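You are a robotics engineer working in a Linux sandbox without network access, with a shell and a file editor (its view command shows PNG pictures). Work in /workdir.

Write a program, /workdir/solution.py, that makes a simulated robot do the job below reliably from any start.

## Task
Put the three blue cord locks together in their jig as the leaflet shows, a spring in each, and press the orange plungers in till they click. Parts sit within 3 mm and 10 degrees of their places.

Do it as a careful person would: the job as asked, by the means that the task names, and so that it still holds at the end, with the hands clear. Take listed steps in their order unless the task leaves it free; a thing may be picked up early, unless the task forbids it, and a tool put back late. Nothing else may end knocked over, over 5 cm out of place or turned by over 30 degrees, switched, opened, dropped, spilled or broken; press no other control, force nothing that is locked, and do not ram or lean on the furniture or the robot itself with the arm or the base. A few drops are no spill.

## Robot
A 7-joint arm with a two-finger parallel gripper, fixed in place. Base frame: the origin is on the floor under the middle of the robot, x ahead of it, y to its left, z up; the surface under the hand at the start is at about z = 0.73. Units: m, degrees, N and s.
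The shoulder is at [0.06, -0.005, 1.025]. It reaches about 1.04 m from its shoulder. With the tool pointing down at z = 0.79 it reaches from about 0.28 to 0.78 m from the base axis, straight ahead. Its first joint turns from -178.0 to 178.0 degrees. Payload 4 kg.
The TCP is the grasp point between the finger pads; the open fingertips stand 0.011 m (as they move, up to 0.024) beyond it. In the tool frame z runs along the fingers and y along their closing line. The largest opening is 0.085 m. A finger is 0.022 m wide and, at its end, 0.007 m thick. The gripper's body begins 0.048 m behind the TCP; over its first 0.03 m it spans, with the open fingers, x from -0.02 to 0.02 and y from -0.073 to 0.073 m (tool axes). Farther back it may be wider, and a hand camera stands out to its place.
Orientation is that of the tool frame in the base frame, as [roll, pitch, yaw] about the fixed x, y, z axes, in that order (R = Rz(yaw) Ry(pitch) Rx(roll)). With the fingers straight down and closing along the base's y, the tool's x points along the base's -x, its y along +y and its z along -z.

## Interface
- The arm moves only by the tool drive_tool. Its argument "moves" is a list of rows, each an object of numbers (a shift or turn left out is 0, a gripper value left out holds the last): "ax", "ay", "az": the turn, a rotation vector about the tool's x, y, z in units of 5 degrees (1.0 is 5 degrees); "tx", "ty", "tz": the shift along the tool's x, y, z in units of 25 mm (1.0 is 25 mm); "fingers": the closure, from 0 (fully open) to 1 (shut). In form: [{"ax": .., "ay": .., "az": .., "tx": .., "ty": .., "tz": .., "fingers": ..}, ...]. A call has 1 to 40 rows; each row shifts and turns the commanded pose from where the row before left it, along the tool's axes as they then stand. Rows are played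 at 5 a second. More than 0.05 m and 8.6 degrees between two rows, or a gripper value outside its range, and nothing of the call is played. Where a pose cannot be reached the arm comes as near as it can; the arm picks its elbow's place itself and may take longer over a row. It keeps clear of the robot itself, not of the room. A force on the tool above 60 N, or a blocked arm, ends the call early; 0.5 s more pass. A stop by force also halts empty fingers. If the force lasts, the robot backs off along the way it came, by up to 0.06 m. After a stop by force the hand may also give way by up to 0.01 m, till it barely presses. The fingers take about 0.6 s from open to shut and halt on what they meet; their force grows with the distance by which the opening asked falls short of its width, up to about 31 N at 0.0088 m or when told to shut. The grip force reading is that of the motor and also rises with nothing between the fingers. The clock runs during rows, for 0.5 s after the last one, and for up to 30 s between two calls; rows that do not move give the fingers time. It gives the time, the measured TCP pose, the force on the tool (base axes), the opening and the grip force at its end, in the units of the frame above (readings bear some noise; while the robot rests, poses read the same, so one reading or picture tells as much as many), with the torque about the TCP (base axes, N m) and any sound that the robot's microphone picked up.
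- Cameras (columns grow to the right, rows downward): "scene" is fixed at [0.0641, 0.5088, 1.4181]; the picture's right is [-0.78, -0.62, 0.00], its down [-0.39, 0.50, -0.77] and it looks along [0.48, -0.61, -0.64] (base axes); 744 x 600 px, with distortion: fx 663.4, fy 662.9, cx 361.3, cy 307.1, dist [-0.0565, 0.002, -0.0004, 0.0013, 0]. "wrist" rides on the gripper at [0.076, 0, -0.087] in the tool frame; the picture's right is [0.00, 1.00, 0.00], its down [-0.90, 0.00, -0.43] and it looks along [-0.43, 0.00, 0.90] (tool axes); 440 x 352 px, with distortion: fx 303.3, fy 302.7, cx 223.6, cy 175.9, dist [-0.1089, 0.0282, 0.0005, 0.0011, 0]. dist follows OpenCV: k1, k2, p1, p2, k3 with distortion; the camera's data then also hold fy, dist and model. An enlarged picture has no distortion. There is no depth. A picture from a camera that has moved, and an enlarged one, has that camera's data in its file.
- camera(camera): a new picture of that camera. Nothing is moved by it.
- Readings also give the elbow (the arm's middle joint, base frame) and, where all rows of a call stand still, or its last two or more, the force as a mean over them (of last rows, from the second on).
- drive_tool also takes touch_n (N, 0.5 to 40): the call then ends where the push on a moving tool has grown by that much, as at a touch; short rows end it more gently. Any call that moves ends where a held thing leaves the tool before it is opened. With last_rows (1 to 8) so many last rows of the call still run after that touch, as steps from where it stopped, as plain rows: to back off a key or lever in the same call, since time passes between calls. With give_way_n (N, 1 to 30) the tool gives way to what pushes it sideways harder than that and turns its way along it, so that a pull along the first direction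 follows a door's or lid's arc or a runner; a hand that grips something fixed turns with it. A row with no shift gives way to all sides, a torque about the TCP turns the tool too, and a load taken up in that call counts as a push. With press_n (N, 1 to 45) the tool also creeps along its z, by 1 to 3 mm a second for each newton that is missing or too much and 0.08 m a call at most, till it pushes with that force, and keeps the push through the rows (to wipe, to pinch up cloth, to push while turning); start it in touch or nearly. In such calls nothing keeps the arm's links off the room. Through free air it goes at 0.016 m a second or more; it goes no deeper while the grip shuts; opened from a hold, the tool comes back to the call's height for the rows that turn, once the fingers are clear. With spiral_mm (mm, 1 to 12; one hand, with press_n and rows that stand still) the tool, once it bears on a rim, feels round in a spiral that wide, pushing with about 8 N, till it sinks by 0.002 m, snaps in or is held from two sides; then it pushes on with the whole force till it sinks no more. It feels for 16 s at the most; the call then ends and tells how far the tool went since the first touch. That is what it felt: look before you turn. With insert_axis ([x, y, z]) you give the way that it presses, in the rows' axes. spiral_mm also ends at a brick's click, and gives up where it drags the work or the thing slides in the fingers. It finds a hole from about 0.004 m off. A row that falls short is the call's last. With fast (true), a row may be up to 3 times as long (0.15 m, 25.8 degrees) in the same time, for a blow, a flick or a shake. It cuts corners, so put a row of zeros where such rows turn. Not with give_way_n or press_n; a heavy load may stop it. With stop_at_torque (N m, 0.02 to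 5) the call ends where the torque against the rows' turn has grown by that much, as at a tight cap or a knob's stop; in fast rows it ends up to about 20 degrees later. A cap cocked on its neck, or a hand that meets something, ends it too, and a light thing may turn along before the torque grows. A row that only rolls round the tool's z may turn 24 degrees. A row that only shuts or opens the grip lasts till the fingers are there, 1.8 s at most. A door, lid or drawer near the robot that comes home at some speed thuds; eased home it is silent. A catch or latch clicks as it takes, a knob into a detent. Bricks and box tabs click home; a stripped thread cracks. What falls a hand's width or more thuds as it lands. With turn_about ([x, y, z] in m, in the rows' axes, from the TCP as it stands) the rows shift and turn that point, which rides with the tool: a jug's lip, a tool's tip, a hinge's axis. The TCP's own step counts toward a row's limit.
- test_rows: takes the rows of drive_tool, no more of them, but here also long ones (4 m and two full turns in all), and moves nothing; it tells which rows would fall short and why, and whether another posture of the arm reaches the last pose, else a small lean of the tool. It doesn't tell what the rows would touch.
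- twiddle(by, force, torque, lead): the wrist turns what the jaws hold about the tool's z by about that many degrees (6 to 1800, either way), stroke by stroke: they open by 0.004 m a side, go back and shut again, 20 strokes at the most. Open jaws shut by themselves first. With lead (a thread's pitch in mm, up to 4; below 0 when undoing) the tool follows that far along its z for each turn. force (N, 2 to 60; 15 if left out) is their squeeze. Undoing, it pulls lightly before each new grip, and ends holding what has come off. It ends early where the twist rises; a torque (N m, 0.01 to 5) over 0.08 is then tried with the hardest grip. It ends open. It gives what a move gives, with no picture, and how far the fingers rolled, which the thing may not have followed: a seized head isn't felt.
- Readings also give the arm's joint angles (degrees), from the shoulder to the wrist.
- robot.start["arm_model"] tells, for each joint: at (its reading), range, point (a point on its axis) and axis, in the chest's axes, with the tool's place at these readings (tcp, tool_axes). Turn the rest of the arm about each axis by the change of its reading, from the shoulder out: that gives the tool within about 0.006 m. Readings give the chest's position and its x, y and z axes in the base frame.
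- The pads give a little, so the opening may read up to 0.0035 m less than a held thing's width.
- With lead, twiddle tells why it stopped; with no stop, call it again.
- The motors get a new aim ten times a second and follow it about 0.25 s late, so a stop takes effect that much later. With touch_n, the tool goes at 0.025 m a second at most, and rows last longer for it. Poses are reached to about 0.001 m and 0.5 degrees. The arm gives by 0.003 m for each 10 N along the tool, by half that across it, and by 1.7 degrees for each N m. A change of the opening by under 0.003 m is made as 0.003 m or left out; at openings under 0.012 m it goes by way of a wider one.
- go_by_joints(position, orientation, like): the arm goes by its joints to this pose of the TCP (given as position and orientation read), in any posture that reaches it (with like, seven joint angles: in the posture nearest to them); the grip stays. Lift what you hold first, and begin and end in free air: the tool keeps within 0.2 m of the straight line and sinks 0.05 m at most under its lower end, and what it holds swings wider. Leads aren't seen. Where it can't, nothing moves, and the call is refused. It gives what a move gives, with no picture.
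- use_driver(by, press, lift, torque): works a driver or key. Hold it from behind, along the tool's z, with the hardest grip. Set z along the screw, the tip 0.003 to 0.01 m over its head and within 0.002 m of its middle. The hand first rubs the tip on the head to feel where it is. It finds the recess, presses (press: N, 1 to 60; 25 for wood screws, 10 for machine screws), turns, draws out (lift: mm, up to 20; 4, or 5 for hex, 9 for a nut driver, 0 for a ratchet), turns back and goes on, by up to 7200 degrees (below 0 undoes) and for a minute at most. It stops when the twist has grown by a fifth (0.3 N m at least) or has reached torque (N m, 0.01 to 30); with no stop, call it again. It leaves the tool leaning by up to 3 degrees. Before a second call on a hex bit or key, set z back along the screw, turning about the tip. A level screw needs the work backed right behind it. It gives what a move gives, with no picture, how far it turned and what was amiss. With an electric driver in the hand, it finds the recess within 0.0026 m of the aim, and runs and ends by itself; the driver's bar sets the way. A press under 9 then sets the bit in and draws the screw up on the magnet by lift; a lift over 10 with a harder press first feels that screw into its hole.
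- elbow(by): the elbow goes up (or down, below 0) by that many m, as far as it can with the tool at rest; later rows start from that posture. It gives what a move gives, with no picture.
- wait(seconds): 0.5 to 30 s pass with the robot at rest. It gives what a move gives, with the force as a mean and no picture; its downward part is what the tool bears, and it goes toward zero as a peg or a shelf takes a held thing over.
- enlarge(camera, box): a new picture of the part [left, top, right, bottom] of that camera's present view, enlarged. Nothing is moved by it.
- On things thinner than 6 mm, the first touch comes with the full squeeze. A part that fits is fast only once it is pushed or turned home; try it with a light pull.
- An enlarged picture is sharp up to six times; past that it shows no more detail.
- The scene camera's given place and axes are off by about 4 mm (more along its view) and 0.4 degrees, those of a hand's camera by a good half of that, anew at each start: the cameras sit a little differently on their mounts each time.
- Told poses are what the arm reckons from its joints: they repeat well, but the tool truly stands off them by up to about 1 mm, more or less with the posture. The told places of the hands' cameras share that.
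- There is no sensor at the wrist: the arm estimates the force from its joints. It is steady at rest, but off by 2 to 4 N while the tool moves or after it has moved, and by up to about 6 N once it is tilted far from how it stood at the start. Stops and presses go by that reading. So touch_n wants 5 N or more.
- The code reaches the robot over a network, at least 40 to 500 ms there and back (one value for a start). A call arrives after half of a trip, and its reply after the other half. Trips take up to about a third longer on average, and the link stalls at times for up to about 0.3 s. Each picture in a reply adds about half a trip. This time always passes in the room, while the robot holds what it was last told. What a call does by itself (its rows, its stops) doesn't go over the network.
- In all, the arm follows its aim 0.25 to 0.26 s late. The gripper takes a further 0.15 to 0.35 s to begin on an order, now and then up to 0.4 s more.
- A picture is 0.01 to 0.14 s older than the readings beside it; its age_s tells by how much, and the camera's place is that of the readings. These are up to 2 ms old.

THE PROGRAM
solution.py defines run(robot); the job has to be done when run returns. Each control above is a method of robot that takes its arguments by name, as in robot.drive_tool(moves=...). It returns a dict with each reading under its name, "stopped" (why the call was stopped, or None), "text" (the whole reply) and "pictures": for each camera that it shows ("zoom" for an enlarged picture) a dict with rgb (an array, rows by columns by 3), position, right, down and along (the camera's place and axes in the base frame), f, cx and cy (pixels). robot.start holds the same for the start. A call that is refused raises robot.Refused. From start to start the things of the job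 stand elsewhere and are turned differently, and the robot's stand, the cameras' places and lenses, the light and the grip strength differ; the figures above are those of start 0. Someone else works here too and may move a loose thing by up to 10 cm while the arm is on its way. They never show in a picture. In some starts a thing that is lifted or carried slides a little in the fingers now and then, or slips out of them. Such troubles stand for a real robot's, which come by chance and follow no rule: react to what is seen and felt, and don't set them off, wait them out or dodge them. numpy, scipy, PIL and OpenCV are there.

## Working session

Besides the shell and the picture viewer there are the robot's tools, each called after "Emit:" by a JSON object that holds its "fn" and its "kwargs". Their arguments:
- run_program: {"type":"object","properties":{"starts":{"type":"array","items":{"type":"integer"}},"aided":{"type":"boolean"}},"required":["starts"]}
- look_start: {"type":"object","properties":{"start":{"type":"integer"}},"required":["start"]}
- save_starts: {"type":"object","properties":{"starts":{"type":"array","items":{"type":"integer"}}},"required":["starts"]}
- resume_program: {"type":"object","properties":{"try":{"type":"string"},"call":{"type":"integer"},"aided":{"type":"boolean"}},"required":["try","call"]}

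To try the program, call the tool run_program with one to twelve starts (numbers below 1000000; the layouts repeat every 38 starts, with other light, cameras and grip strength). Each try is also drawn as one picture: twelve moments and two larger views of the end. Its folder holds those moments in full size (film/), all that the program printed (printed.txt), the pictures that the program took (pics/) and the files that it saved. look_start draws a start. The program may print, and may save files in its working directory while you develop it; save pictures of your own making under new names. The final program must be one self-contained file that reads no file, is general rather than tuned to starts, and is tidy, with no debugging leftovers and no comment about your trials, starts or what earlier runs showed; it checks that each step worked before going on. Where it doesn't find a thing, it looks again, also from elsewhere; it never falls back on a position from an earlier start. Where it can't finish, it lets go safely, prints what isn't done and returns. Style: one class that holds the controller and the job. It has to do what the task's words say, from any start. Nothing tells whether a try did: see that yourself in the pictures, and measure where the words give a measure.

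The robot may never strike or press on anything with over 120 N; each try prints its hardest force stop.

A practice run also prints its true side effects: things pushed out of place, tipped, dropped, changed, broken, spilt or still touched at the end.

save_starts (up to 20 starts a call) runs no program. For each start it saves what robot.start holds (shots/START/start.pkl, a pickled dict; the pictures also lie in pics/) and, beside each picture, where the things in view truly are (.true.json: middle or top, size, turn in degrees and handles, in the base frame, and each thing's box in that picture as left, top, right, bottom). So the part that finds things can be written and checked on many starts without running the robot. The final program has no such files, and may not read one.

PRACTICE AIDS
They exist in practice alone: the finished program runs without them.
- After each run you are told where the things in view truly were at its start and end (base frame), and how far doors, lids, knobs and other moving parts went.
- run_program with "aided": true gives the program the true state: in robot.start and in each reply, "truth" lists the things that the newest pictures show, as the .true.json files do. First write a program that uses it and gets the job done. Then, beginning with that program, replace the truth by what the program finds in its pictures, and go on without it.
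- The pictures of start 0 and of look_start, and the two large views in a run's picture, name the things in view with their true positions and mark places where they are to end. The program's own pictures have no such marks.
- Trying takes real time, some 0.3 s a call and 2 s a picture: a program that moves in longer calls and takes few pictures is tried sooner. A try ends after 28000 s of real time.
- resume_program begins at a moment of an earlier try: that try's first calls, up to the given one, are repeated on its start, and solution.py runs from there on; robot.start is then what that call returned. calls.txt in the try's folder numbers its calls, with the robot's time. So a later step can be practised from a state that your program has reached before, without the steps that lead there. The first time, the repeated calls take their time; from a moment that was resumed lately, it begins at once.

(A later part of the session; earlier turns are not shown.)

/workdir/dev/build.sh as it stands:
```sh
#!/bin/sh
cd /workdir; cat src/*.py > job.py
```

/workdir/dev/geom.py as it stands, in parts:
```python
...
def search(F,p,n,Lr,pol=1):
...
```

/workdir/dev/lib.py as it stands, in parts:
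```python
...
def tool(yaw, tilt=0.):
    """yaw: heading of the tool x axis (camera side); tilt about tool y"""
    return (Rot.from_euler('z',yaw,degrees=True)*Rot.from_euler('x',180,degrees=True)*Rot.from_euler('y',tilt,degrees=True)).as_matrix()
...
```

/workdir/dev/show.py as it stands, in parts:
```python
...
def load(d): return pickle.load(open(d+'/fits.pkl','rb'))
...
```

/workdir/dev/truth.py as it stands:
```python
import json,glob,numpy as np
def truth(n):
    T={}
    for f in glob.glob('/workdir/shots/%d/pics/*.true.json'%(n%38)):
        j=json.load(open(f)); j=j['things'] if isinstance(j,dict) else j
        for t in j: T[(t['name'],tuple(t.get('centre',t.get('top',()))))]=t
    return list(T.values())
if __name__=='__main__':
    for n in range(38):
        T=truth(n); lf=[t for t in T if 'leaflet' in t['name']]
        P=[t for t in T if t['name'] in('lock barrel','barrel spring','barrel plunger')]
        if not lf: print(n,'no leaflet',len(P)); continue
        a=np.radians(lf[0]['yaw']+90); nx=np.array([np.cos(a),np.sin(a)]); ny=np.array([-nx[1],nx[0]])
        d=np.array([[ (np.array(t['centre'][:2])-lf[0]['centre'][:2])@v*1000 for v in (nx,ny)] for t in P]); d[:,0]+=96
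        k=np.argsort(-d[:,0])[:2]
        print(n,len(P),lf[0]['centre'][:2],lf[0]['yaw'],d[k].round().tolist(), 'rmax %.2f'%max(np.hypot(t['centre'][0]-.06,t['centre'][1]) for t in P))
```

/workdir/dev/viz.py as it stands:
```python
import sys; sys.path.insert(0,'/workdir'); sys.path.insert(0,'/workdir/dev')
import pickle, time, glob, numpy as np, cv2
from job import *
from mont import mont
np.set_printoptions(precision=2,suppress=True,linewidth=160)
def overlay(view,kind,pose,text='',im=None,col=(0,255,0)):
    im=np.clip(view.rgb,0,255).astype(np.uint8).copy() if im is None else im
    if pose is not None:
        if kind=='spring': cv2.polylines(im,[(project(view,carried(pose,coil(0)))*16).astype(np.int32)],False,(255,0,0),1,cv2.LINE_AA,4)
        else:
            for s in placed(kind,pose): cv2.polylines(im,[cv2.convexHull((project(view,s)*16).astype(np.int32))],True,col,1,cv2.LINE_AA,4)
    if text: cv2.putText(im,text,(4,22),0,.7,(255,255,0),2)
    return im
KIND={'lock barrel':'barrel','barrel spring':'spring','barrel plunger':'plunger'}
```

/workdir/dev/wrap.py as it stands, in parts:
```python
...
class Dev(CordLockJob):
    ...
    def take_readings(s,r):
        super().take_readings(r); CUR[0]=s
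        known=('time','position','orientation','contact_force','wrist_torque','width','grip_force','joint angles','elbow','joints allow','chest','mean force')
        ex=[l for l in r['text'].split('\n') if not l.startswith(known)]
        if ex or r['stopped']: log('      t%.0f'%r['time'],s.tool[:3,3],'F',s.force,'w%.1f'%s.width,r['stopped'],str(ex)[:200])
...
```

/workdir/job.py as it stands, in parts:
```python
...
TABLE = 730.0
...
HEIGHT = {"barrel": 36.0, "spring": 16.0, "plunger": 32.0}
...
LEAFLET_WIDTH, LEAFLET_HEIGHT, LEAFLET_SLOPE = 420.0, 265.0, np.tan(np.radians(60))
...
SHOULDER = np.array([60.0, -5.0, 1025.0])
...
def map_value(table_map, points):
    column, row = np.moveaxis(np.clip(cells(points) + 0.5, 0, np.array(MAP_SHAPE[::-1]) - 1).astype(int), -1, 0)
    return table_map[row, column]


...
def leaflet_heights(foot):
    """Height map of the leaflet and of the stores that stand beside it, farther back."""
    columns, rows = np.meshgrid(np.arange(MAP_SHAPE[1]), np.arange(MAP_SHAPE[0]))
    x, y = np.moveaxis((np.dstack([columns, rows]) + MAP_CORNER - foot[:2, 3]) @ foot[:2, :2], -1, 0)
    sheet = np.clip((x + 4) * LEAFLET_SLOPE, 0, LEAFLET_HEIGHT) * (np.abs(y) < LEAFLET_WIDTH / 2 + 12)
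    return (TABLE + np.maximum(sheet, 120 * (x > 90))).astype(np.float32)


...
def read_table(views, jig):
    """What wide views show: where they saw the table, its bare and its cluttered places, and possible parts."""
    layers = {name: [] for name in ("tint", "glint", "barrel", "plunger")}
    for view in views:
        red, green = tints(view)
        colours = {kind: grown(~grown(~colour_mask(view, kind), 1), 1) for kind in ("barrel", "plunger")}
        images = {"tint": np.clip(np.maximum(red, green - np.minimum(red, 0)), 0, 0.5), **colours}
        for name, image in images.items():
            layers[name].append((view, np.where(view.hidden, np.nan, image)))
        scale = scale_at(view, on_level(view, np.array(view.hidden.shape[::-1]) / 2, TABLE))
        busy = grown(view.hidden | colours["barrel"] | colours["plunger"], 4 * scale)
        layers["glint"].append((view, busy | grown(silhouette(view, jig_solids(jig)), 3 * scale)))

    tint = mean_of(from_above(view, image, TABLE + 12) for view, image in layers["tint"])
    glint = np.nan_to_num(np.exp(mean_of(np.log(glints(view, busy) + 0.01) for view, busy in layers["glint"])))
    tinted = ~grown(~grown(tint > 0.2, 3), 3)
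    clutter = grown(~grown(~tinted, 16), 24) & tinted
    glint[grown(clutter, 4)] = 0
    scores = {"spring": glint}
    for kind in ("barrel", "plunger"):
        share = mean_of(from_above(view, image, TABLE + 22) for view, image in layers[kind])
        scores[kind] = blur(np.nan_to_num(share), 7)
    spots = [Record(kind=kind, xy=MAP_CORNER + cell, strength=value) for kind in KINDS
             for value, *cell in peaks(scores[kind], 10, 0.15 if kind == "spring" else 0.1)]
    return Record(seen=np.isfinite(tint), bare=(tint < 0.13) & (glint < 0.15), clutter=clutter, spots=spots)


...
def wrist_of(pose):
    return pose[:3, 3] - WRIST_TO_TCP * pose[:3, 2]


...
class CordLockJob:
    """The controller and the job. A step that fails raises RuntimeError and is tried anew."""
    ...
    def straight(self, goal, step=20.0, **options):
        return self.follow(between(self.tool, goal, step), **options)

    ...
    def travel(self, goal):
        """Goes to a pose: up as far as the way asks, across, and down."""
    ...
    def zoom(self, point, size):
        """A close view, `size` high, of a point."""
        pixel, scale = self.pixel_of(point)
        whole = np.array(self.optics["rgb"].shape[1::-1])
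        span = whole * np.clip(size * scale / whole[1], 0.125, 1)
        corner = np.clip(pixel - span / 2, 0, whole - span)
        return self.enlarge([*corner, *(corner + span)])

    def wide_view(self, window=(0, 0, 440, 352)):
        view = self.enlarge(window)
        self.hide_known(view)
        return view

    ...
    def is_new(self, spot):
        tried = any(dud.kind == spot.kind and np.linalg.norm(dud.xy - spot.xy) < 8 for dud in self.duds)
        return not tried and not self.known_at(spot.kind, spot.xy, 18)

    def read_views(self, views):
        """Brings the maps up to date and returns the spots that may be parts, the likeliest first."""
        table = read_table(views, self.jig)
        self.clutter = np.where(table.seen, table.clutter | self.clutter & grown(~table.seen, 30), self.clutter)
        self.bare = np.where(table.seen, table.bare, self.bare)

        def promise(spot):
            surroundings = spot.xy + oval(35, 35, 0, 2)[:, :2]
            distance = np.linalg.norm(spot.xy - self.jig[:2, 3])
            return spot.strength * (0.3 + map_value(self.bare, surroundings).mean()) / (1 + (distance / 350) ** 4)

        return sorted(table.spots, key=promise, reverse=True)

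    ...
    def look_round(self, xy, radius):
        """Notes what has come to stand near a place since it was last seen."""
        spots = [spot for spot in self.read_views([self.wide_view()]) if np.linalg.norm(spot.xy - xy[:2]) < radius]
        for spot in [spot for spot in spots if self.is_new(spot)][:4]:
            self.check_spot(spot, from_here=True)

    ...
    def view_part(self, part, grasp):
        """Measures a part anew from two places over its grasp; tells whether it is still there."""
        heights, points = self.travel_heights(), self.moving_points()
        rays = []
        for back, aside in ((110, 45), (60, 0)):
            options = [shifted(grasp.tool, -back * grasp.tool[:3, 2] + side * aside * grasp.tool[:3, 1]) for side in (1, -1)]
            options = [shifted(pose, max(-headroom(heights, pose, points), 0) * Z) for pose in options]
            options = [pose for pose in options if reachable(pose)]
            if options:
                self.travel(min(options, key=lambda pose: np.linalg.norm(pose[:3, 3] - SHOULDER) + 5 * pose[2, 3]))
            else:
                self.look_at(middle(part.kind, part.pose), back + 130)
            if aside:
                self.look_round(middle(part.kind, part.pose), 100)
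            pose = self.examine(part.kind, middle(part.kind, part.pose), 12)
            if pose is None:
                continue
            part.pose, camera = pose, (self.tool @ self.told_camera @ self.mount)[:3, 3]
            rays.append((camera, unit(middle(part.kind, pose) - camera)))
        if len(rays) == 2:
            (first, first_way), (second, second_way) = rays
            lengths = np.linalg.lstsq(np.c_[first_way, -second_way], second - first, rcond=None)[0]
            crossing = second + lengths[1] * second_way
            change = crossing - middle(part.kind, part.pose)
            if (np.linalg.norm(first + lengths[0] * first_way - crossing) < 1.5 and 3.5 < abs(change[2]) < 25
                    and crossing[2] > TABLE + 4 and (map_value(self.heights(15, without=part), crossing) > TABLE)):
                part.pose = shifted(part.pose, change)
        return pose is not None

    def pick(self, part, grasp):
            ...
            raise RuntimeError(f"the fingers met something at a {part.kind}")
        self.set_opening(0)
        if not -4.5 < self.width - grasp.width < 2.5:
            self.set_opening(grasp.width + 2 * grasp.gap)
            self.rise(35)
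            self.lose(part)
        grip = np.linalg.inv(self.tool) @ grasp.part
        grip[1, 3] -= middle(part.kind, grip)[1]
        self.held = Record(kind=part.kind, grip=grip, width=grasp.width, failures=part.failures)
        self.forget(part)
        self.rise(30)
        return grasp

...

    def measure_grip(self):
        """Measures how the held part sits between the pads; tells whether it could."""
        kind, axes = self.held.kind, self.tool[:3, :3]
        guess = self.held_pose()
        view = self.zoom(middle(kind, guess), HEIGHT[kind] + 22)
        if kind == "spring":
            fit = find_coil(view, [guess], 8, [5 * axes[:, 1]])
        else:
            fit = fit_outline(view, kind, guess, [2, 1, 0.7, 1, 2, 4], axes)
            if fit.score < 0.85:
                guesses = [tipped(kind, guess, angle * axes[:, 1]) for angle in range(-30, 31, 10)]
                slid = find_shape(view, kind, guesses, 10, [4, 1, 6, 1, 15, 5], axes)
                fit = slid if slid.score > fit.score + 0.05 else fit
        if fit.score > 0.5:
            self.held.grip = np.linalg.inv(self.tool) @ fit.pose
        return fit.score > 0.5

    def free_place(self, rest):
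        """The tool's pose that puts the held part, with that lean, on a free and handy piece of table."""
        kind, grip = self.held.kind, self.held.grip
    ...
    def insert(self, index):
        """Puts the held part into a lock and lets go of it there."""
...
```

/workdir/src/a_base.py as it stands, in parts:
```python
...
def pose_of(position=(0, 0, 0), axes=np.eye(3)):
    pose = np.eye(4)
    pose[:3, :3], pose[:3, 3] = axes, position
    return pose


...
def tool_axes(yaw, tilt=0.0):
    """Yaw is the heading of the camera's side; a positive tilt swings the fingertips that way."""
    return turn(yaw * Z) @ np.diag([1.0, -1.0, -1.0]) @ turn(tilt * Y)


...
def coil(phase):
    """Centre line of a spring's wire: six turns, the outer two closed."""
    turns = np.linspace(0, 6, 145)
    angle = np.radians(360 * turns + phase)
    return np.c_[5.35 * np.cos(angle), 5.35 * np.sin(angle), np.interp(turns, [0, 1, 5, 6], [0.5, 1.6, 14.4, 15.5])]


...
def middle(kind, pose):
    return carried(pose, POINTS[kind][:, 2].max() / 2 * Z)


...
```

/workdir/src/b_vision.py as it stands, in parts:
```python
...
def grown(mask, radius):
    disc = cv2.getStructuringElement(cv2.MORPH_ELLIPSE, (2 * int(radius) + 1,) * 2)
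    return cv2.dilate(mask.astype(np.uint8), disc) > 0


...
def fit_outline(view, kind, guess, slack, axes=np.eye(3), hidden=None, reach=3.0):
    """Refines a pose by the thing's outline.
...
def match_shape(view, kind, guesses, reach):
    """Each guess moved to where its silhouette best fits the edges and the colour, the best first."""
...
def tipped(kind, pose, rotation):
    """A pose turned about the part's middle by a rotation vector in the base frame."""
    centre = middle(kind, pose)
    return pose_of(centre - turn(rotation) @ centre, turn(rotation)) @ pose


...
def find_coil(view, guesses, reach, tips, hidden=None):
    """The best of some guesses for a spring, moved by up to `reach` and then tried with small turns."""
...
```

View /tmp/m.png

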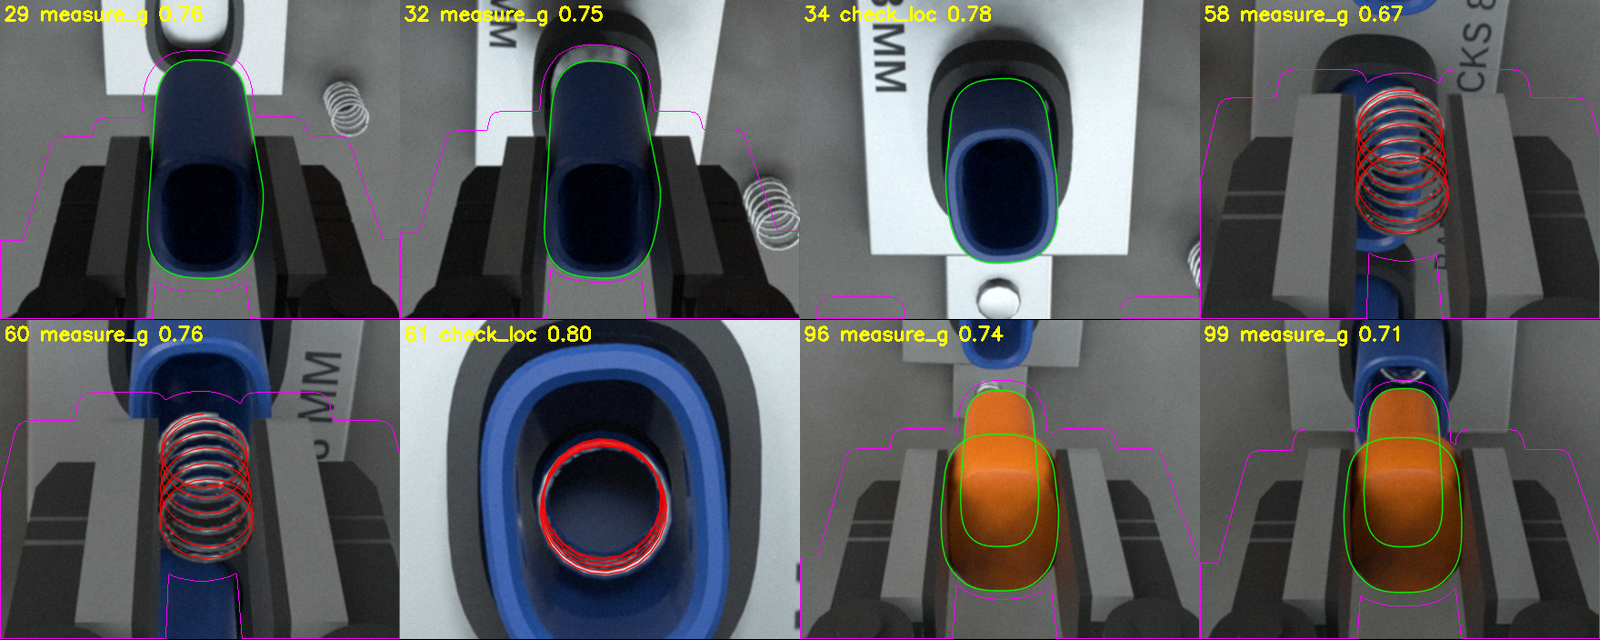

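```bash
cd /workdir; cat > dev/ed.py <<'E'
def sub(f,a,b,n=1):
    p='/workdir/src/'+{'a':'a_base','b':'b_vision','c':'c_survey','d':'d_arm','e':'e_job'}[f]+'.py'
    s=open(p).read(); assert s.count(a)>=1,('missing',a[:60]); assert n==0 or s.count(a)==n,('count',s.count(a),a[:60])
    open(p,'w').write(s.replace(a,b))
def func(f,name,new):
    """replace a def (with its indentation) up to the next def/comment at the same or lower indentation"""
    import re
    p='/workdir/src/'+{'a':'a_base','b':'b_vision','c':'c_survey','d':'d_arm','e':'e_job'}[f]+'.py'
    s=open(p).read(); m=re.search(r'^( {0,4})def %s\('%name,s,re.M); ind=len(m.group(1))
    e=re.compile(r'\n\n+ {0,%d}\S'%ind).search(s,m.end()); e=e.start() if e else len(s.rstrip('\n'))
    open(p,'w').write(s[:m.start()]+new.strip('\n')+s[e:] if new.strip() else s[:m.start()].rstrip('\n')+s[e:])
E
python3 - <<'E'
import sys; sys.path.insert(0,'dev')
from ed import *
sub('a','5.35 * np.cos(angle), 5.35 * np.sin(angle)','5.45 * np.cos(angle), 5.45 * np.sin(angle)')
func('e','measure_grip','''
    def measure_grip(self):
        """Measures how the held part sits between the pads; tells whether it could."""
        held, axes = self.held, self.tool[:3, :3]
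        guess = self.tool @ held.expected
        view = self.zoom(middle(held.kind, guess), HEIGHT[held.kind] + 22)
        if held.kind == "spring":
            fit = find_coil(view, [guess], 8, [5 * axes[:, 1]])
        else:
            fit = fit_outline(view, held.kind, guess, [1.5, 0.7, 0.5, 0.7, 1.2, 4], axes)
            guesses = [tipped(held.kind, guess, angle * axes[:, 1]) for angle in range(-30, 31, 10)]
            rough = match_shape(view, held.kind, guesses, 10)[0]
            slid = fit_outline(view, held.kind, rough.pose, [4, 0.7, 5, 0.7, 12, 4], axes)
            if slid.score > fit.score + 0.1:
                fit, held.expected = slid, np.linalg.inv(self.tool) @ slid.pose
        if fit.score > 0.45:
            held.grip = np.linalg.inv(self.tool) @ fit.pose
        return fit.score > 0.45
''')
sub('e','grip=grip, width=grasp.width','grip=grip, expected=grip, width=grasp.width')
sub('e','''        return sorted(table.spots, key=promise, reverse=True)''','''        covered = grown(self.clutter, 5)
        spots = [spot for spot in table.spots if spot.kind != "spring" or not map_value(covered, spot.xy)]
        return sorted(spots, key=promise, reverse=True)''')
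sub('c','''    glint[grown(clutter, 4)] = 0
''','')
sub('e','''        spots = [spot for spot in self.read_views([self.wide_view()]) if np.linalg.norm(spot.xy - xy[:2]) < radius]
        for spot in [spot for spot in spots if self.is_new(spot)][:4]:''','''        spots = [spot for spot in self.read_views([self.wide_view()])
                 if spot.strength > 0.25 and np.linalg.norm(spot.xy - xy[:2]) < radius]
        for spot in [spot for spot in spots if self.is_new(spot)][:3]:''')
sub('e','self.look_round(middle(part.kind, part.pose), 100)','self.look_round(middle(part.kind, part.pose), 80)')
sub('c','''    sheet = np.clip((x + 4) * LEAFLET_SLOPE, 0, LEAFLET_HEIGHT) * (np.abs(y) < LEAFLET_WIDTH / 2 + 12)
    return (TABLE + np.maximum(sheet, 120 * (x > 90))).astype(np.float32)''','''    foot_line = np.where(np.abs(y) < LEAFLET_WIDTH / 2 + 12, -4, 50)
    return (TABLE + np.clip((x - foot_line) * LEAFLET_SLOPE, 0, LEAFLET_HEIGHT) + 70 * (x > 90)).astype(np.float32)''')
E
dev/build.sh
cat > dev/brief.sh <<'E'
#!/bin/sh
# brief view of a log
grep -v -e '#[0-9]* calibrate' -e wide -e check_spot -e '#[0-9]* measure_grip' "$1/log.txt" | cut -c1-${2:-170}
E
chmod +x dev/brief.sh
```

```text
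(no output)
```

Emit:
{"fn": "run_program", "kwargs": {"starts": [6,29,32,33]}}

```text
start 6: the program ran to its end; ended at 1091 s after 654 calls; force stops 0; side effects: none; picture: runs/011_start6/film.png
truly, at the start (base frame, m): lock barrel middle [0.613, 0.25, 0.748], turned -28.0 degrees; barrel spring middle [0.562, 0.193, 0.738], turned 83.0 degrees; lock barrel middle [0.688, -0.022, 0.748], turned -167.0 degrees; barrel spring middle [0.867, -0.185, 0.738], turned -114.0 degrees; lock barrel middle [0.83, 0.33, 0.748], turned -50.0 degrees; barrel spring middle [0.779, 0.02, 0.746], turned 166.0 degrees; barrel plunger middle [0.585, -0.171, 0.746], turned -167.0 degrees; barrel plunger middle [0.55, 0.052, 0.746], turned -61.0 degrees; barrel plunger middle [0.747, -0.117, 0.746], turned -166.0 degrees; peg block middle [0.628, 0.03, 0.739], turned -90.0 degrees
truly, at the end (base frame, m): lock barrel middle [0.758, 0.03, 0.756], turned -90.0 degrees; lock barrel middle [0.758, -0.024, 0.756], turned -88.0 degrees; lock barrel middle [0.758, 0.085, 0.756], turned -92.0 degrees; barrel plunger middle [0.759, 0.085, 0.774], turned -91.0 degrees; barrel plunger middle [0.758, 0.03, 0.773], turned -89.0 degrees; barrel plunger middle [0.758, -0.024, 0.773], turned -88.0 degrees; peg block middle [0.628, 0.03, 0.739], turned -90.0 degrees; barrel lock leaflet middle [0.986, 0.11, 0.863], turned -90.0 degrees; box of d rings middle [1.068, -0.182, 0.83], turned -87.0 degrees; box of cord ends middle [1.068, -0.182, 0.79], turned -92.0 degrees; box of barrels middle [1.068, -0.182, 0.75], turned -90.0 degrees; box of eyelets middle [1.068, -0.265, 0.83], turned -91.0 degrees; box of sliders middle [1.068, -0.265, 0.79], turned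 -88.0 degrees; red buckle socket middle [0.733, 0.448, 0.736], turned -82.0 degrees; box of plungers middle [1.068, -0.265, 0.75], turned -89.0 degrees
Trying again: the plunger left the fingers
Trying again: a plunger is not where it was
Trying again: the plunger left the fingers
Trying again: the camera can't get a view
Not done: lock 3 lacks its plunger.
end t1091 real 783 cpu 83

start 29: the program ran to its end; ended at 568 s after 430 calls; force stops 0; side effects: none; picture: runs/011_start29/film.png
truly, at the start (base frame, m): lock barrel middle [0.699, 0.091, 0.748], turned -46.0 degrees; barrel spring middle [0.605, 0.005, 0.746], turned 106.0 degrees; lock barrel middle [0.575, 0.325, 0.748], turned -119.0 degrees; barrel spring middle [0.556, -0.041, 0.738], turned -62.0 degrees; lock barrel middle [0.668, -0.006, 0.748], turned -69.0 degrees; barrel spring middle [0.509, -0.209, 0.738], turned -18.0 degrees; barrel plunger middle [0.598, -0.147, 0.746], turned -93.0 degrees; barrel plunger middle [0.46, -0.086, 0.746], turned -88.0 degrees; barrel plunger middle [0.664, -0.132, 0.746], turned -121.0 degrees; peg block middle [0.478, 0.03, 0.739], turned -90.0 degrees; barrel lock leaflet middle [0.843, 0.114, 0.863], turned -86.0 degrees
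truly, at the end (base frame, m): lock barrel middle [0.608, 0.03, 0.756], turned -89.0 degrees; lock barrel middle [0.608, 0.085, 0.756], turned -92.0 degrees; lock barrel middle [0.608, -0.025, 0.756], turned -90.0 degrees; barrel plunger middle [0.608, 0.03, 0.773], turned -87.0 degrees; barrel plunger middle [0.608, 0.085, 0.773], turned -92.0 degrees; barrel plunger middle [0.608, -0.025, 0.773], turned -90.0 degrees; peg block middle [0.478, 0.03, 0.739], turned -90.0 degrees; barrel lock leaflet middle [0.843, 0.114, 0.863], turned -86.0 degrees; red buckle socket middle [0.583, 0.448, 0.736], turned -82.0 degrees; box of d rings middle [0.918, -0.182, 0.83], turned -87.0 degrees; box of cord ends middle [0.918, -0.182, 0.79], turned -92.0 degrees; box of barrels middle [0.918, -0.182, 0.75], turned -90.0 degrees
Trying again: a spring is not where it was
Trying again: a spring is not where it was
All three cord locks are together.
end t568 real 481 cpu 48

start 32: the program ran to its end; ended at 37 s after 16 calls; force stops 0; side effects: none; picture: runs/011_start32/film.png
truly, at the start (base frame, m): lock barrel middle [0.604, 0.17, 0.748], turned 105.0 degrees; barrel spring middle [0.583, -0.113, 0.736], turned 81.0 degrees; lock barrel middle [0.669, 0.121, 0.748], turned 59.0 degrees; barrel spring middle [0.777, -0.131, 0.738], turned 66.0 degrees; lock barrel middle [0.826, 0.139, 0.748], turned 84.0 degrees; barrel spring middle [0.696, 0.034, 0.738], turned 146.0 degrees; barrel plunger middle [0.66, -0.242, 0.746], turned 125.0 degrees; barrel plunger middle [0.817, -0.063, 0.746], turned 164.0 degrees; barrel plunger middle [0.55, 0.02, 0.746], turned -59.0 degrees; peg block middle [0.625, -0.117, 0.739], turned -104.0 degrees
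truly, at the end (base frame, m): lock barrel middle [0.604, 0.17, 0.748], turned 105.0 degrees; barrel spring middle [0.583, -0.113, 0.736], turned 81.0 degrees; lock barrel middle [0.669, 0.121, 0.748], turned 59.0 degrees; barrel spring middle [0.777, -0.131, 0.738], turned 66.0 degrees; lock barrel middle [0.826, 0.139, 0.748], turned 84.0 degrees; barrel spring middle [0.696, 0.034, 0.738], turned 146.0 degrees; barrel plunger middle [0.66, -0.242, 0.746], turned 125.0 degrees; barrel plunger middle [0.817, -0.063, 0.746], turned 164.0 degrees; barrel plunger middle [0.55, 0.02, 0.746], turned -59.0 degrees; red buckle socket middle [0.733, 0.398, 0.736], turned -82.0 degrees; black buckle clip middle [0.611, 0.474, 0.736], turned -102.0 degrees; peg block middle [0.625, -0.117, 0.739], turned -104.0 degrees; yellow buckle clip middle [0.706, 0.481, 0.736], turned -80.0 degrees
Trying again: the hand can't get to its place
Trying again: the hand can't get to its place
Not done: lock 1 lacks its barrel, spring, plunger.
Not done: lock 2 lacks its barrel, spring, plunger.
Not done: lock 3 lacks its barrel, spring, plunger.
end t37 real 23 cpu 1

start 33: the program ran to its end; ended at 660 s after 483 calls; force stops 0; side effects: none; picture: runs/011_start33/film.png
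truly, at the start (base frame, m): lock barrel middle [0.775, 0.156, 0.748], turned -107.0 degrees; barrel spring middle [0.634, 0.295, 0.738], turned -52.0 degrees; lock barrel middle [0.644, -0.039, 0.748], turned -154.0 degrees; barrel spring middle [0.709, 0.164, 0.744], turned 178.0 degrees; lock barrel middle [0.686, 0.274, 0.748], turned -106.0 degrees; barrel spring middle [0.811, 0.265, 0.738], turned -66.0 degrees; barrel plunger middle [0.632, 0.091, 0.746], turned 174.0 degrees; barrel plunger middle [0.516, 0.099, 0.746], turned -79.0 degrees; barrel plunger middle [0.587, 0.186, 0.746], turned -21.0 degrees
truly, at the end (base frame, m): lock barrel middle [0.708, 0.136, 0.756], turned -90.0 degrees; lock barrel middle [0.708, 0.025, 0.756], turned -90.0 degrees; lock barrel middle [0.708, 0.08, 0.756], turned -90.0 degrees; barrel plunger middle [0.708, 0.025, 0.773], turned 88.0 degrees; barrel plunger middle [0.708, 0.136, 0.773], turned -90.0 degrees; barrel plunger middle [0.708, 0.08, 0.773], turned -91.0 degrees; peg block middle [0.578, 0.08, 0.739], turned -90.0 degrees; barrel lock leaflet middle [0.952, 0.156, 0.863], turned -93.0 degrees; red buckle socket middle [0.683, 0.498, 0.736], turned -82.0 degrees; box of d rings middle [1.018, -0.132, 0.83], turned -87.0 degrees; box of cord ends middle [1.018, -0.132, 0.79], turned -92.0 degrees
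Trying again: a barrel is not where it was
All three cord locks are together.
end t660 real 538 cpu 52
```

```bash
cd /workdir; cat runs/011_start32/log.txt | cut -c1-420 | head -12; echo; dev/brief.sh runs/011_start6 200 | awk '/pick plunger/{f=1} f' | grep -v "stopped in row" | head -90
```

```text
t0 survey 0
      t31 [ 576.4  173.8 1044.8] F [ 0.1 -1.6  1.6] w85.3 None ['out of reach, approached as far as the arm can: row 11 (row 11: joint 1, 6 at its end (1 is at the shoulder); short by 0.015 m and 2.0 degrees)']
      t32 [ 573.3  176.1 1044.5] F [ 0.1 -0.8  0.2] w85.3 None ['out of reach, approached as far as the arm can: row 2 (row 2: joint 1 at its end (1 is at the shoulder); short by 0.009 m and 1.0 degrees)']
      t33 [ 573.4  177.4 1045.5] F [-0.3 -0.4  1.3] w85.3 None ['out of reach, approached as far as the arm can: row 2 (row 2: joint 1 at its end (1 is at the shoulder); short by 0.013 m and 1.0 degrees)']
  !! survey RuntimeError("the hand can't get to its place") [ 573.4  177.4 1045.5] [175.4, -54.8, 94.7, 61.3, 67.3, 111.9, -132.2]
t33 recover
t33 survey 0
      t35 [ 570.7  178.6 1045.8] F [ 0.6 -0.1 -0.1] w85.3 None ['out of reach, approached as far as the arm can: row 2 (row 2: joint 1 at its end (1 is at the shoulder); short by 0.013 m and 1.0 degrees)']
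      t36 [ 571.   180.7 1045.9] F [ 0.8 -2.9  1.5] w85.3 None ['out of reach, approached as far as the arm can: row 2 (row 2: joint 1 at its end (1 is at the shoulder); short by 0.013 m and 1.0 degrees)']
      t37 [ 568.4  183.3 1045.6] F [-0.5 -1.8  2. ] w85.3 None ['out of reach, approached as far as the arm can: row 2 (row 2: joint 1 at its end (1 is at the shoulder); short by 0.013 m and 1.0 degrees)']
  !! survey RuntimeError("the hand can't get to its place") [ 568.4  183.3 1045.6] [175.1, -54.7, 93.9, 62.1, 66.4, 111.4, -132.8]
t37 recover

t481 pick plunger[ 747.4 -116.9  746. ]
    #79 pick plunger 0.95 [ 746.8 -116.6  730.1] ax[-0.0, -0.0, 1.0] h15
    #80 pick plunger 0.90 [ 747.1 -117.   730.1] ax[-0.0, -0.0, 1.0] h14
   plan_grasp plunger [ 747.  -117.   752.1] yaw/tilt [14.3  0. ] gap 8 direct True rest 0 cost 0.1
t504 insert 0
   measure_grip (True, '[-1.3  0.6 46.3] ax[-0.0, -0.01, -1.0] h-0', 'w18.9')
    #83 insert seated barrel 0.81 [759.1 -25.1 738.1] ax[-0.0, -0.0, 1.0] h93
   measure_grip (True, '[-0.8  0.5 46.2] ax[-0.0, -0.01, -1.0] h-1', 'w18.9')
   lower_into (True, 'foot-seat', array([0.6, 0.2, 1.3]), 'F', array([-0.5, -0.4,  3.9]))
t522 check_lock plunger 0
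    #86 check_lock seated plunger 0.93 [759.6 -26.2 757.6] ax[-0.0, 0.0, 1.0] h92
   plan_grasp plunger [551.2  51.6 752.1] yaw/tilt [118.6   0. ] gap 8 direct True rest 0 cost 0.4
t523 pick plunger[551.2  51.6 746.1]
    #89 pick plunger 0.94 [551.   51.2 730.1] ax[0.0, -0.0, 1.0] h120
    #90 pick plunger 0.94 [551.3  51.6 730.1] ax[0.0, -0.0, 1.0] h120
   plan_grasp plunger [551.4  51.5 752.1] yaw/tilt [119.5   0. ] gap 8 direct True rest 0 cost 0.4
t544 insert 1
   measure_grip (True, '[ 0.1  0.2 46. ] ax[-0.0, 0.01, -1.0] h2', 'w18.9')
    #93 insert seated barrel 0.81 [758.3  29.8 738.1] ax[0.0, -0.0, 1.0] h89
   measure_grip (True, '[ 0.6  0.5 46. ] ax[-0.01, 0.01, -1.0] h2', 'w18.9')
   lower_into (True, 'foot-seat', array([0.6, 0.1, 1.1]), 'F', array([-0.7,  1.1,  4.2]))
t560 check_lock plunger 1
    #96 check_lock seated plunger 0.92 [759.1  28.7 757.6] ax[0.0, 0.0, 1.0] h91
   plan_grasp plunger [ 585.5 -171.2  752. ] yaw/tilt [13.9  0. ] gap 8 direct True rest 0 cost 0.4
t562 pick plunger[ 585.5 -171.1  746. ]
    #97 pick plunger 0.95 [ 585.  -170.8  730.1] ax[-0.0, -0.0, 1.0] h14
    #98 pick plunger 0.88 [ 585.2 -171.2  730.1] ax[-0.0, -0.0, 1.0] h14
   plan_grasp plunger [ 585.1 -171.3  752.1] yaw/tilt [13.7  0. ] gap 8 direct True rest 0 cost 0.1
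t583 insert 2
  !! insert RuntimeError('the plunger left the fingers') [714.6  19.1 858.6] [-3.9, 58.2, -15.7, 48.3, 14.0, 75.1, 61.2]
t589 recover
t589 search_near plunger[714.6  19.3]
   plan_grasp plunger [672.6  14.9 732. ] yaw/tilt [6.6 0. ] gap 8 direct False rest 82 cost 14.2
t597 pick plunger[682.5  16.  738.5]
    #100 pick plunger 0.82 [697.6  18.3 736.2] ax[-0.98, -0.11, 0.14] h-84
    #101 pick plunger 0.88 [697.9  17.8 736.3] ax[-0.98, -0.11, 0.14] h-84
   plan_grasp plunger [676.3  15.4 732.1] yaw/tilt [6.5 0. ] gap 8 direct False rest 82 cost 14.3
  !! pick RuntimeError('a plunger is not where it was') [676.3  15.4 791.8] [0.7, 55.4, -1.2, 65.7, 1.2, 58.7, 4.3]
t618 recover
t619 search_near plunger[682.2  16. ]
   plan_grasp plunger [693.8 -75.7 738.3] yaw/tilt [32.6 40. ] gap 8 direct False rest 0 cost 7.6
t627 pick plunger[698.8 -72.5 738.5]
    #103 pick plunger 0.90 [711.6 -63.7 736.3] ax[-0.83, -0.54, 0.14] h-57
    #104 pick plunger 0.89 [711.7 -63.8 736.3] ax[-0.83, -0.54, 0.14] h-57
   plan_grasp plunger [693.4 -75.6 738.3] yaw/tilt [32.8 40. ] gap 8 direct False rest 0 cost 7.5
t654 put_down 0.0
   measure_grip (True, '[16.6 -0.  39.8] ax[-0.68, 0.03, -0.73] h87', 'w26.0')
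  !! put_down RuntimeError('the plunger left the fingers') [612.6 -80.  831.7] [0.0, 52.4, -7.5, 70.5, 29.6, 70.8, 51.4]
t661 recover
t661 search_near plunger[612.4 -81.2]
   plan_grasp plunger [597.7 -96.1 738.3] yaw/tilt [70.3 40. ] gap 8 direct False rest 0 cost 7.6
t671 pick plunger[599.7 -90.5 738.5]
    #108 pick plunger 0.91 [603.8 -75.5 736.3] ax[-0.33, -0.93, 0.14] h-19
    #109 pick plunger 0.91 [604.5 -75.7 736.3] ax[-0.33, -0.93, 0.14] h-19
   plan_grasp plunger [597.3 -96.2 738.3] yaw/tilt [70.6 40. ] gap 8 direct False rest 0 cost 7.6
t693 put_down 0.0
   measure_grip (True, '[16.8  0.3 40. ] ax[-0.67, 0.01, -0.74] h89', 'w25.6')
   measure_grip (True, '[16.3 -0.2 40.3] ax[-0.66, 0.02, -0.75] h88', 'w25.6')
   plan_grasp plunger [ 678.9 -110.3  752.2] yaw/tilt [-8.1  0. ] gap 8 direct True rest 0 cost 0.4
t708 pick plunger[ 678.6 -110.3  746.2]
    #114 pick plunger 0.94 [ 677.6 -110.3  730. ] ax[-0.0, -0.0, 1.0] h-2
    #115 pick plunger 0.89 [ 677.8 -110.8  730.1] ax[-0.0, 0.0, 1.0] h-2
   plan_grasp plunger [ 677.6 -110.8  752.1] yaw/tilt [-1.9  0. ] gap 8 direct True rest 0 cost 0.1
t733 insert 2
   measure_grip (True, '[-0.3 -0.6 46.3] ax[-0.01, 0.01, -1.0] h1', 'w18.9')
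    #118 insert seated barrel 0.91 [758.9  84.3 738.1] ax[-0.0, 0.0, 1.0] h89
   measure_grip (True, '[ 0.2 -0.4 46.4] ax[-0.01, 0.01, -1.0] h0', 'w18.9')
   lower_into (True, 'foot-seat', array([0.1, 0.1, 0.9]), 'F', array([0.1, 0.3, 3.4]))
t752 check_lock plunger 2
  !! check_lock RuntimeError("the camera can't get a view") [758.8  84.3 832.9] [10.4, 69.1, 18.8, 27.5, -18.0, 85.1, -92.7]
t752 recover
t754 survey 4.121672460358198
t797 survey -36.23645008119247
t839 survey -18.535750154865877
t881 survey -37.940081544768645
t923 survey -8.104975075131861
t965 survey -39.86067402565859
t1006 survey -4.1954259297290335
t1049 press 0
t1049 check_lock plunger 0
    #128 check_lock seated plunger 0.97 [759.3 -25.  757.6] ax[-0.0, -0.0, 1.0] h92
      t1071 [760.6 -24.7 812.8] F [-3.2 -0.4 17.5] w0.0 None ['heard: snap']
t1072 press 1
t1072 check_lock plunger 1
    #129 check_lock seated plunger 0.97 [758.9  29.9 757.6] ax[-0.0, -0.0, 1.0] h91
      t1088 [760.8  30.1 812.7] F [-4.1 -1.9 17.7] w0.0 None ['heard: snap']
end t1091 real 783 cpu 83
```

```bash
cd /workdir; python3 - <<'E'
import pickle,numpy as np
for n in range(38):
    s=pickle.load(open(f'shots/{n}/start.pkl','rb')); j=s['joint angles']
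    if abs(j[2])>45 or j[1]<0 or abs(j[0])>60 or n<3: print(n,s['position'],s['orientation'],j,s['elbow'])
E
dev/brief.sh runs/011_start29 150 | grep -v "stopped in row" | head -32; echo; dev/brief.sh runs/011_start33 150| grep -v "stopped in row" | head -28; grep -h "out of reach" runs/011_start{6,29,33}/log.txt | cut -c1-250
```

```text
0 [0.483, -0.2071, 1.0165] [179.9, 0.3, 179.9] [-1.0, 26.1, 39.4, 83.3, -16.9, 76.4, -138.6] [0.2491, -0.0098, 1.4011]
1 [0.5384, 0.2823, 0.9721] [-180.0, 0.0, -180.0] [16.2, 39.8, -28.3, 67.4, 18.1, 77.0, 137.1] [0.3178, 0.0689, 1.35]
2 [0.5037, -0.2048, 0.9987] [-179.9, 0.1, -179.8] [-2.2, 29.0, 36.7, 81.7, -17.4, 75.0, -139.9] [0.267, -0.0148, 1.3912]
21 [0.4958, -0.0077, 0.9755] [180.0, 0.0, -179.9] [46.1, 40.4, 81.8, 95.6, -40.5, 80.4, -138.6] [0.26, 0.192, 1.3411]
23 [0.4567, 0.0033, 1.0562] [179.9, 0.0, 180.0] [126.2, -41.6, 82.7, 92.1, 41.2, 93.2, 136.9] [0.231, -0.215, 1.3442]
29 [0.4539, 0.0729, 1.025] [-180.0, 0.0, 179.8] [-33.0, 25.9, -63.9, 92.8, 23.7, 76.4, 145.5] [0.205, -0.1051, 1.4059]
31 [0.5423, 0.0356, 0.9836] [-180.0, 0.0, -180.0] [-26.3, 36.5, -53.4, 82.2, 29.5, 76.0, 151.3] [0.2771, -0.1163, 1.366]
32 [0.4474, -0.0236, 1.0522] [-180.0, 0.1, 179.9] [121.3, -42.7, 80.3, 94.2, 42.1, 93.4, 138.6] [0.2148, -0.2339, 1.338]
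37 [0.5096, -0.0096, 1.0481] [179.9, 0.0, 179.9] [-39.4, 33.4, -66.3, 80.5, 30.3, 85.4, 154.4] [0.229, -0.151, 1.3791]
t0 survey 0
   calibrate (True, '[608.2  29.6 738. ] ax[0.0, 0.0, 1.0] h90', array([-0. ,  0.4, -2.5]), [0.13, -0.02, -0.15], 'leaflet', '[748.2 104.4 730. ] ax[0
t94 scan_jig
    #25 scan_jig spring 0.81 [560.9 -42.  736. ] ax[0.0, 0.0, 1.0] h-30
    #26 scan_jig spring 0.83 [557.  -41.6 730. ] ax[0.0, 0.0, 1.0] h-30
    #27 scan_jig spring 0.38 [610.7 -31.1 736. ] ax[0.0, 0.0, 1.0] h-60
    #28 scan_jig spring 0.71 [605.6   4.3 738. ] ax[0.0, 0.0, 1.0] h120
    #29 scan_jig spring 0.77 [562.2 -39.1 738. ] ax[0.0, 0.0, 1.0] h-30
    #30 scan_jig spring 0.80 [557.  -40.5 730. ] ax[0.0, 0.0, 1.0] h-30
    #31 scan_jig spring 0.44 [611.9   2.4 744. ] ax[0.0, -1.0, 0.0] h-0
    #32 scan_jig spring 0.47 [611.6  56.9 744. ] ax[0.0, -1.0, 0.0] h0
    #33 scan_jig spring 0.57 [612.6 117.6 742. ] ax[0.0, -1.0, 0.0] h0
    #34 scan_jig spring 0.56 [613.4 117.7 744. ] ax[0.0, -1.0, 0.0] h0
    #35 scan_jig spring 0.51 [612.3 117.9 742. ] ax[0.0, -1.0, 0.0] h45
    #36 scan_jig spring 0.26 [613.1 117.9 744. ] ax[0.0, -1.0, 0.0] h45
   plan_grasp spring [605.6  -3.7 751. ] yaw/tilt [ 90. -40.] gap 6 direct False rest 0 cost 8.2
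   plan_grasp spring [613.4 109.7 744.3] yaw/tilt [ 90. -40.] gap 6 direct False rest -10 cost 9.2
t108 pick spring[605.6   4.3 746. ]
    #38 pick spring 0.60 [604.7   2.5 738. ] ax[0.0, 0.0, 1.0] h120
    #39 pick spring 0.62 [604.7   3.  738. ] ax[0.0, 0.0, 1.0] h120
   plan_grasp spring [604.7  -5.  752.6] yaw/tilt [ 90. -40.] gap 6 direct False rest 0 cost 8.8
t136 put_down 0.0
   measure_grip (True, '[16.8 -0.  29.1] ax[-0.64, 0.0, -0.77] h-0', 'w11.6')
   measure_grip (True, '[16.2 -0.3 29.6] ax[-0.64, 0.0, -0.77] h-37', 'w11.6')
   plan_grasp spring [613.4 109.7 744.3] yaw/tilt [ 90. -40.] gap 6 direct False rest -10 cost 9.0
t148 pick spring[613.4 109.7 744. ]
    #43 pick spring 0.37 [605.4 132.8 738. ] ax[0.0, 0.0, 1.0] h60
    #44 pick spring 0.41 [607.9 138.  738. ] ax[0.0, 0.0, 1.0] h-150
  !! pick RuntimeError('a spring is not where it was') [613.5 163.5 808.8] [29.7, 66.7, -9.4, 51.9, 40.3, 89.4, 43.9]
t159 recover
   plan_grasp barrel [667.1  -8.3 753.8] yaw/tilt [108.   0.] gap 8 direct True rest 0 cost 0.3
t159 pick barrel[667.1  -8.3 747.8]

t0 survey 0
   calibrate (True, '[708.   79.2 738. ] ax[0.0, 0.0, 1.0] h90', array([-2.1, -0.6,  2.9]), [0.29, 0.18, 0.07], 'leaflet', '[859.2 160.9 730. ] ax[0.0
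t94 scan_jig
    #25 scan_jig spring 0.41 [721.2  29.9 742. ] ax[1.0, -0.0, 0.0] h90
    #26 scan_jig spring 0.45 [711.6  26.9 738. ] ax[0.0, 0.0, 1.0] h-150
    #27 scan_jig spring 0.45 [711.5  81.9 738. ] ax[0.0, 0.0, 1.0] h-150
    #28 scan_jig spring 0.73 [709.3 169.8 742. ] ax[0.0, -1.0, 0.0] h180
    #29 scan_jig spring 0.74 [709.3 170.7 744. ] ax[0.0, -1.0, 0.0] h180
    #30 scan_jig spring 0.45 [712.1 136.1 736. ] ax[0.0, 0.0, 1.0] h-150
   plan_grasp spring [709.3 164.7 741.8] yaw/tilt [ 90. -25.] gap 6 direct False rest -10 cost 8.0
t106 pick spring[709.3 162.7 744. ]
    #31 pick spring 0.71 [708.6 170.  744. ] ax[0.0, -1.0, 0.0] h180
    #32 pick spring 0.74 [709.1 170.6 744. ] ax[0.0, -1.0, 0.0] h180
   plan_grasp spring [709.1 164.6 741.8] yaw/tilt [ 90. -25.] gap 6 direct False rest -10 cost 8.0
t132 put_down -10.0
   measure_grip (True, '[-10.8   0.   27.7] ax[0.9, -0.0, -0.43] h-104', 'w12.0')
   measure_grip (True, '[-10.1   0.   27. ] ax[0.9, -0.0, -0.43] h90', 'w12.0')
   plan_grasp barrel [774.5 155.  753.9] yaw/tilt [73.4 10. ] gap 8 direct False rest 0 cost 5.5
   plan_grasp barrel [643.8 -40.3 754. ] yaw/tilt [24.9  0. ] gap 8 direct True rest 0 cost 0.4
t148 pick barrel[643.8 -40.3 748. ]
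    #35 pick barrel 0.91 [643.2 -39.9 730. ] ax[-0.0, 0.0, 1.0] h25
    #36 pick barrel 0.90 [643.4 -40.5 730. ] ax[0.0, 0.0, 1.0] h26
   plan_grasp barrel [643.5 -40.4 754. ] yaw/tilt [26.1  0. ] gap 8 direct True rest 0 cost 0.1
t174 insert 0
   measure_grip (True, '[-0.7  0.3 48.1] ax[0.02, -0.03, -1.0] h-2', 'w18.7')
    #39 insert socket 0.76 [708.3  24.6 738.2] ax[0.0, -0.0, 1.0] h90
   measure_grip (True, '[-0.2  0.5 48.2] ax[0.02, -0.03, -1.0] h-1', 'w18.7')
   lower_into (True, 'foot-seat', array([-0.3,  0.2, -0.2]), 'F', array([-2. ,  0.6,  0.7]))
```

```bash
cd /workdir; python3 - <<'E'
import sys; sys.path.insert(0,'dev')
from truth import *
out=[]
for n in range(38):
    b=[t for t in truth(n) if t['name']=='peg block']
    if b:
        x,y=b[0]['centre'][:2]; x+=.13
        out.append('%d:(%.0f,%.0f)%s r%.0f'%(n,x*1e3,y*1e3,'' if b[0]['yaw']==-90 else '*',1e3*max(np.hypot(x-.06,y+.005+k*.054) for k in(-1,1))))
print(' '.join(out))
E
cat > solution.py <<'E'
import sys; sys.path.insert(0,'/workdir/dev')
from wrap import *
def run(robot):
    j=CordLockJob(robot); s=np.sign(j.joints[6])
    t=time.time()
    r=robot.go_by_joints(position=[0.5,0,1.06],orientation=[180,0,90*s],like=[0,25,0,80,0,75,90*s]); j.take_readings(r); print(r['text'][:420],time.time()-t)
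    j.travel(pose_of([740,0,850],tool_axes(90*s)))
    for x in (770,776,780,783,786,789,792):
        g=pose_of([x,-5,810],tool_axes(90*s)); j.straight(g); j.straight(g)
        print('%.1f'%np.linalg.norm(wrist_of(g)-SHOULDER),j.tool[:3,3],np.round(j.tool[:3,2],3).tolist(),j.joints,'out of reach' in j.reply['text'])
    print(robot.test_rows(moves=[{'tz':-2.}])['text'][:300])
E
```

```text
0:(608,-20) r552 1:(632,-19)* r576 2:(608,130) r580 3:(658,80) r614 6:(758,30) r704 7:(658,-20) r602 8:(658,130) r627 9:(708,30) r654 11:(608,80) r565 13:(608,130) r580 16:(658,30) r605 17:(708,-20) r652 18:(602,41)* r551 19:(558,80) r517 21:(708,30) r654 23:(558,-70) r512 24:(658,80) r614 25:(658,80) r614 26:(658,-70) r610 27:(558,-20) r503 28:(708,80) r663 29:(608,30) r555 30:(558,80) r517 31:(708,80) r663 32:(755,-117)* r715 34:(658,-70) r610 37:(708,-20) r652
```

Emit:
{"fn": "run_program", "kwargs": {"starts": [32]}}

```text
start 32: the program ran to its end; ended at 26 s after 17 calls; force stops 0; side effects: none; picture: runs/012_start32/film.png
truly, at the start (base frame, m): lock barrel middle [0.604, 0.17, 0.748], turned 105.0 degrees; barrel spring middle [0.583, -0.113, 0.736], turned 81.0 degrees; lock barrel middle [0.669, 0.121, 0.748], turned 59.0 degrees; barrel spring middle [0.777, -0.131, 0.738], turned 66.0 degrees; lock barrel middle [0.826, 0.139, 0.748], turned 84.0 degrees; barrel spring middle [0.696, 0.034, 0.738], turned 146.0 degrees; barrel plunger middle [0.66, -0.242, 0.746], turned 125.0 degrees; barrel plunger middle [0.817, -0.063, 0.746], turned 164.0 degrees; barrel plunger middle [0.55, 0.02, 0.746], turned -59.0 degrees; peg block middle [0.625, -0.117, 0.739], turned -104.0 degrees
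truly, at the end (base frame, m): lock barrel middle [0.604, 0.17, 0.748], turned 105.0 degrees; barrel spring middle [0.583, -0.113, 0.736], turned 81.0 degrees; lock barrel middle [0.669, 0.121, 0.748], turned 59.0 degrees; barrel spring middle [0.777, -0.131, 0.738], turned 66.0 degrees; lock barrel middle [0.826, 0.139, 0.748], turned 84.0 degrees; barrel spring middle [0.696, 0.034, 0.738], turned 146.0 degrees; barrel plunger middle [0.66, -0.242, 0.746], turned 125.0 degrees; barrel plunger middle [0.817, -0.063, 0.746], turned 164.0 degrees; barrel plunger middle [0.55, 0.02, 0.746], turned -59.0 degrees; peg block middle [0.625, -0.117, 0.739], turned -104.0 degrees; barrel lock leaflet middle [1.015, 0.054, 0.863], turned -86.0 degrees; red buckle socket middle [0.733, 0.398, 0.736], turned -82.0 degrees; box of sliders middle [1.068, -0.315, 0.79], turned -88.0 degrees; box of eyelets middle [1.068, -0.315, 0.83], turned -91.0 degrees; box of plungers middle [1.068, -0.315, 0.75], turned -89.0 degrees
time: 6.4
position: [0.5001, 0.0005, 1.0598]
orientation: [-179.8, 0.0, 90.0]
contact_force: [0.4, -2.0, 2.6]
wrist_torque: [0.23, 0.12, 0.16]
width: 0.0853
grip_force: 0.1
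joint angles: [-4.5, 18.5, -6.3, 81.8, 2.0, 80.1, 88.2]
elbow: [0.1919, -0.016, 1.4241]
chest position: [0.0002, -0.0002, 1.0248]
chest axes: [[1.0, 0.0, 0.0], [0.0, 1.0, 0.0], [0.0, 0.0, 1.0]] 2.0938687324523926
716.3 [769.5  -4.6 809.4] [0.0, -0.0, -1.0] [-1.3, 71.2, -4.4, 26.6, 4.2, 82.2, 89.4] False
722.2 [775.9  -5.3 810. ] [0.002, -0.0, -1.0] [-1.2, 73.2, -4.3, 22.0, 4.2, 84.8, 89.6] False
726.2 [780.   -5.6 809.9] [0.0, -0.0, -1.0] [-1.1, 74.8, -4.2, 18.2, 4.1, 87.0, 89.8] False
729.1 [784.1  -5.1 810. ] [0.0, -0.0, -1.0] [-0.9, 76.9, -4.1, 13.5, 4.0, 89.6, 90.0] False
732.1 [786.5  -4.6 810.7] [0.002, -0.0, -1.0] [-0.7, 78.4, -4.0, 9.9, 4.0, 91.7, 90.1] False
735.1 [788.8  -5.  810.1] [0.0, -0.0, -1.0] [-0.5, 81.6, -3.8, 2.4, 3.8, 95.9, 90.4] False
738.1 [790.4  -5.  809.9] [0.005, -0.0, -1.0] [-0.5, 82.2, -3.7, 1.1, 3.8, 96.4, 90.5] True
would fall short: row 1 (row 1: joint 4 at its end (1 is at the shoulder); short by 0.02 m and 0.0 degrees; no clear posture reaches the last pose from here; it does with the tool turned by [0.0, -15.0, 0.0] degrees about the base axes)
```

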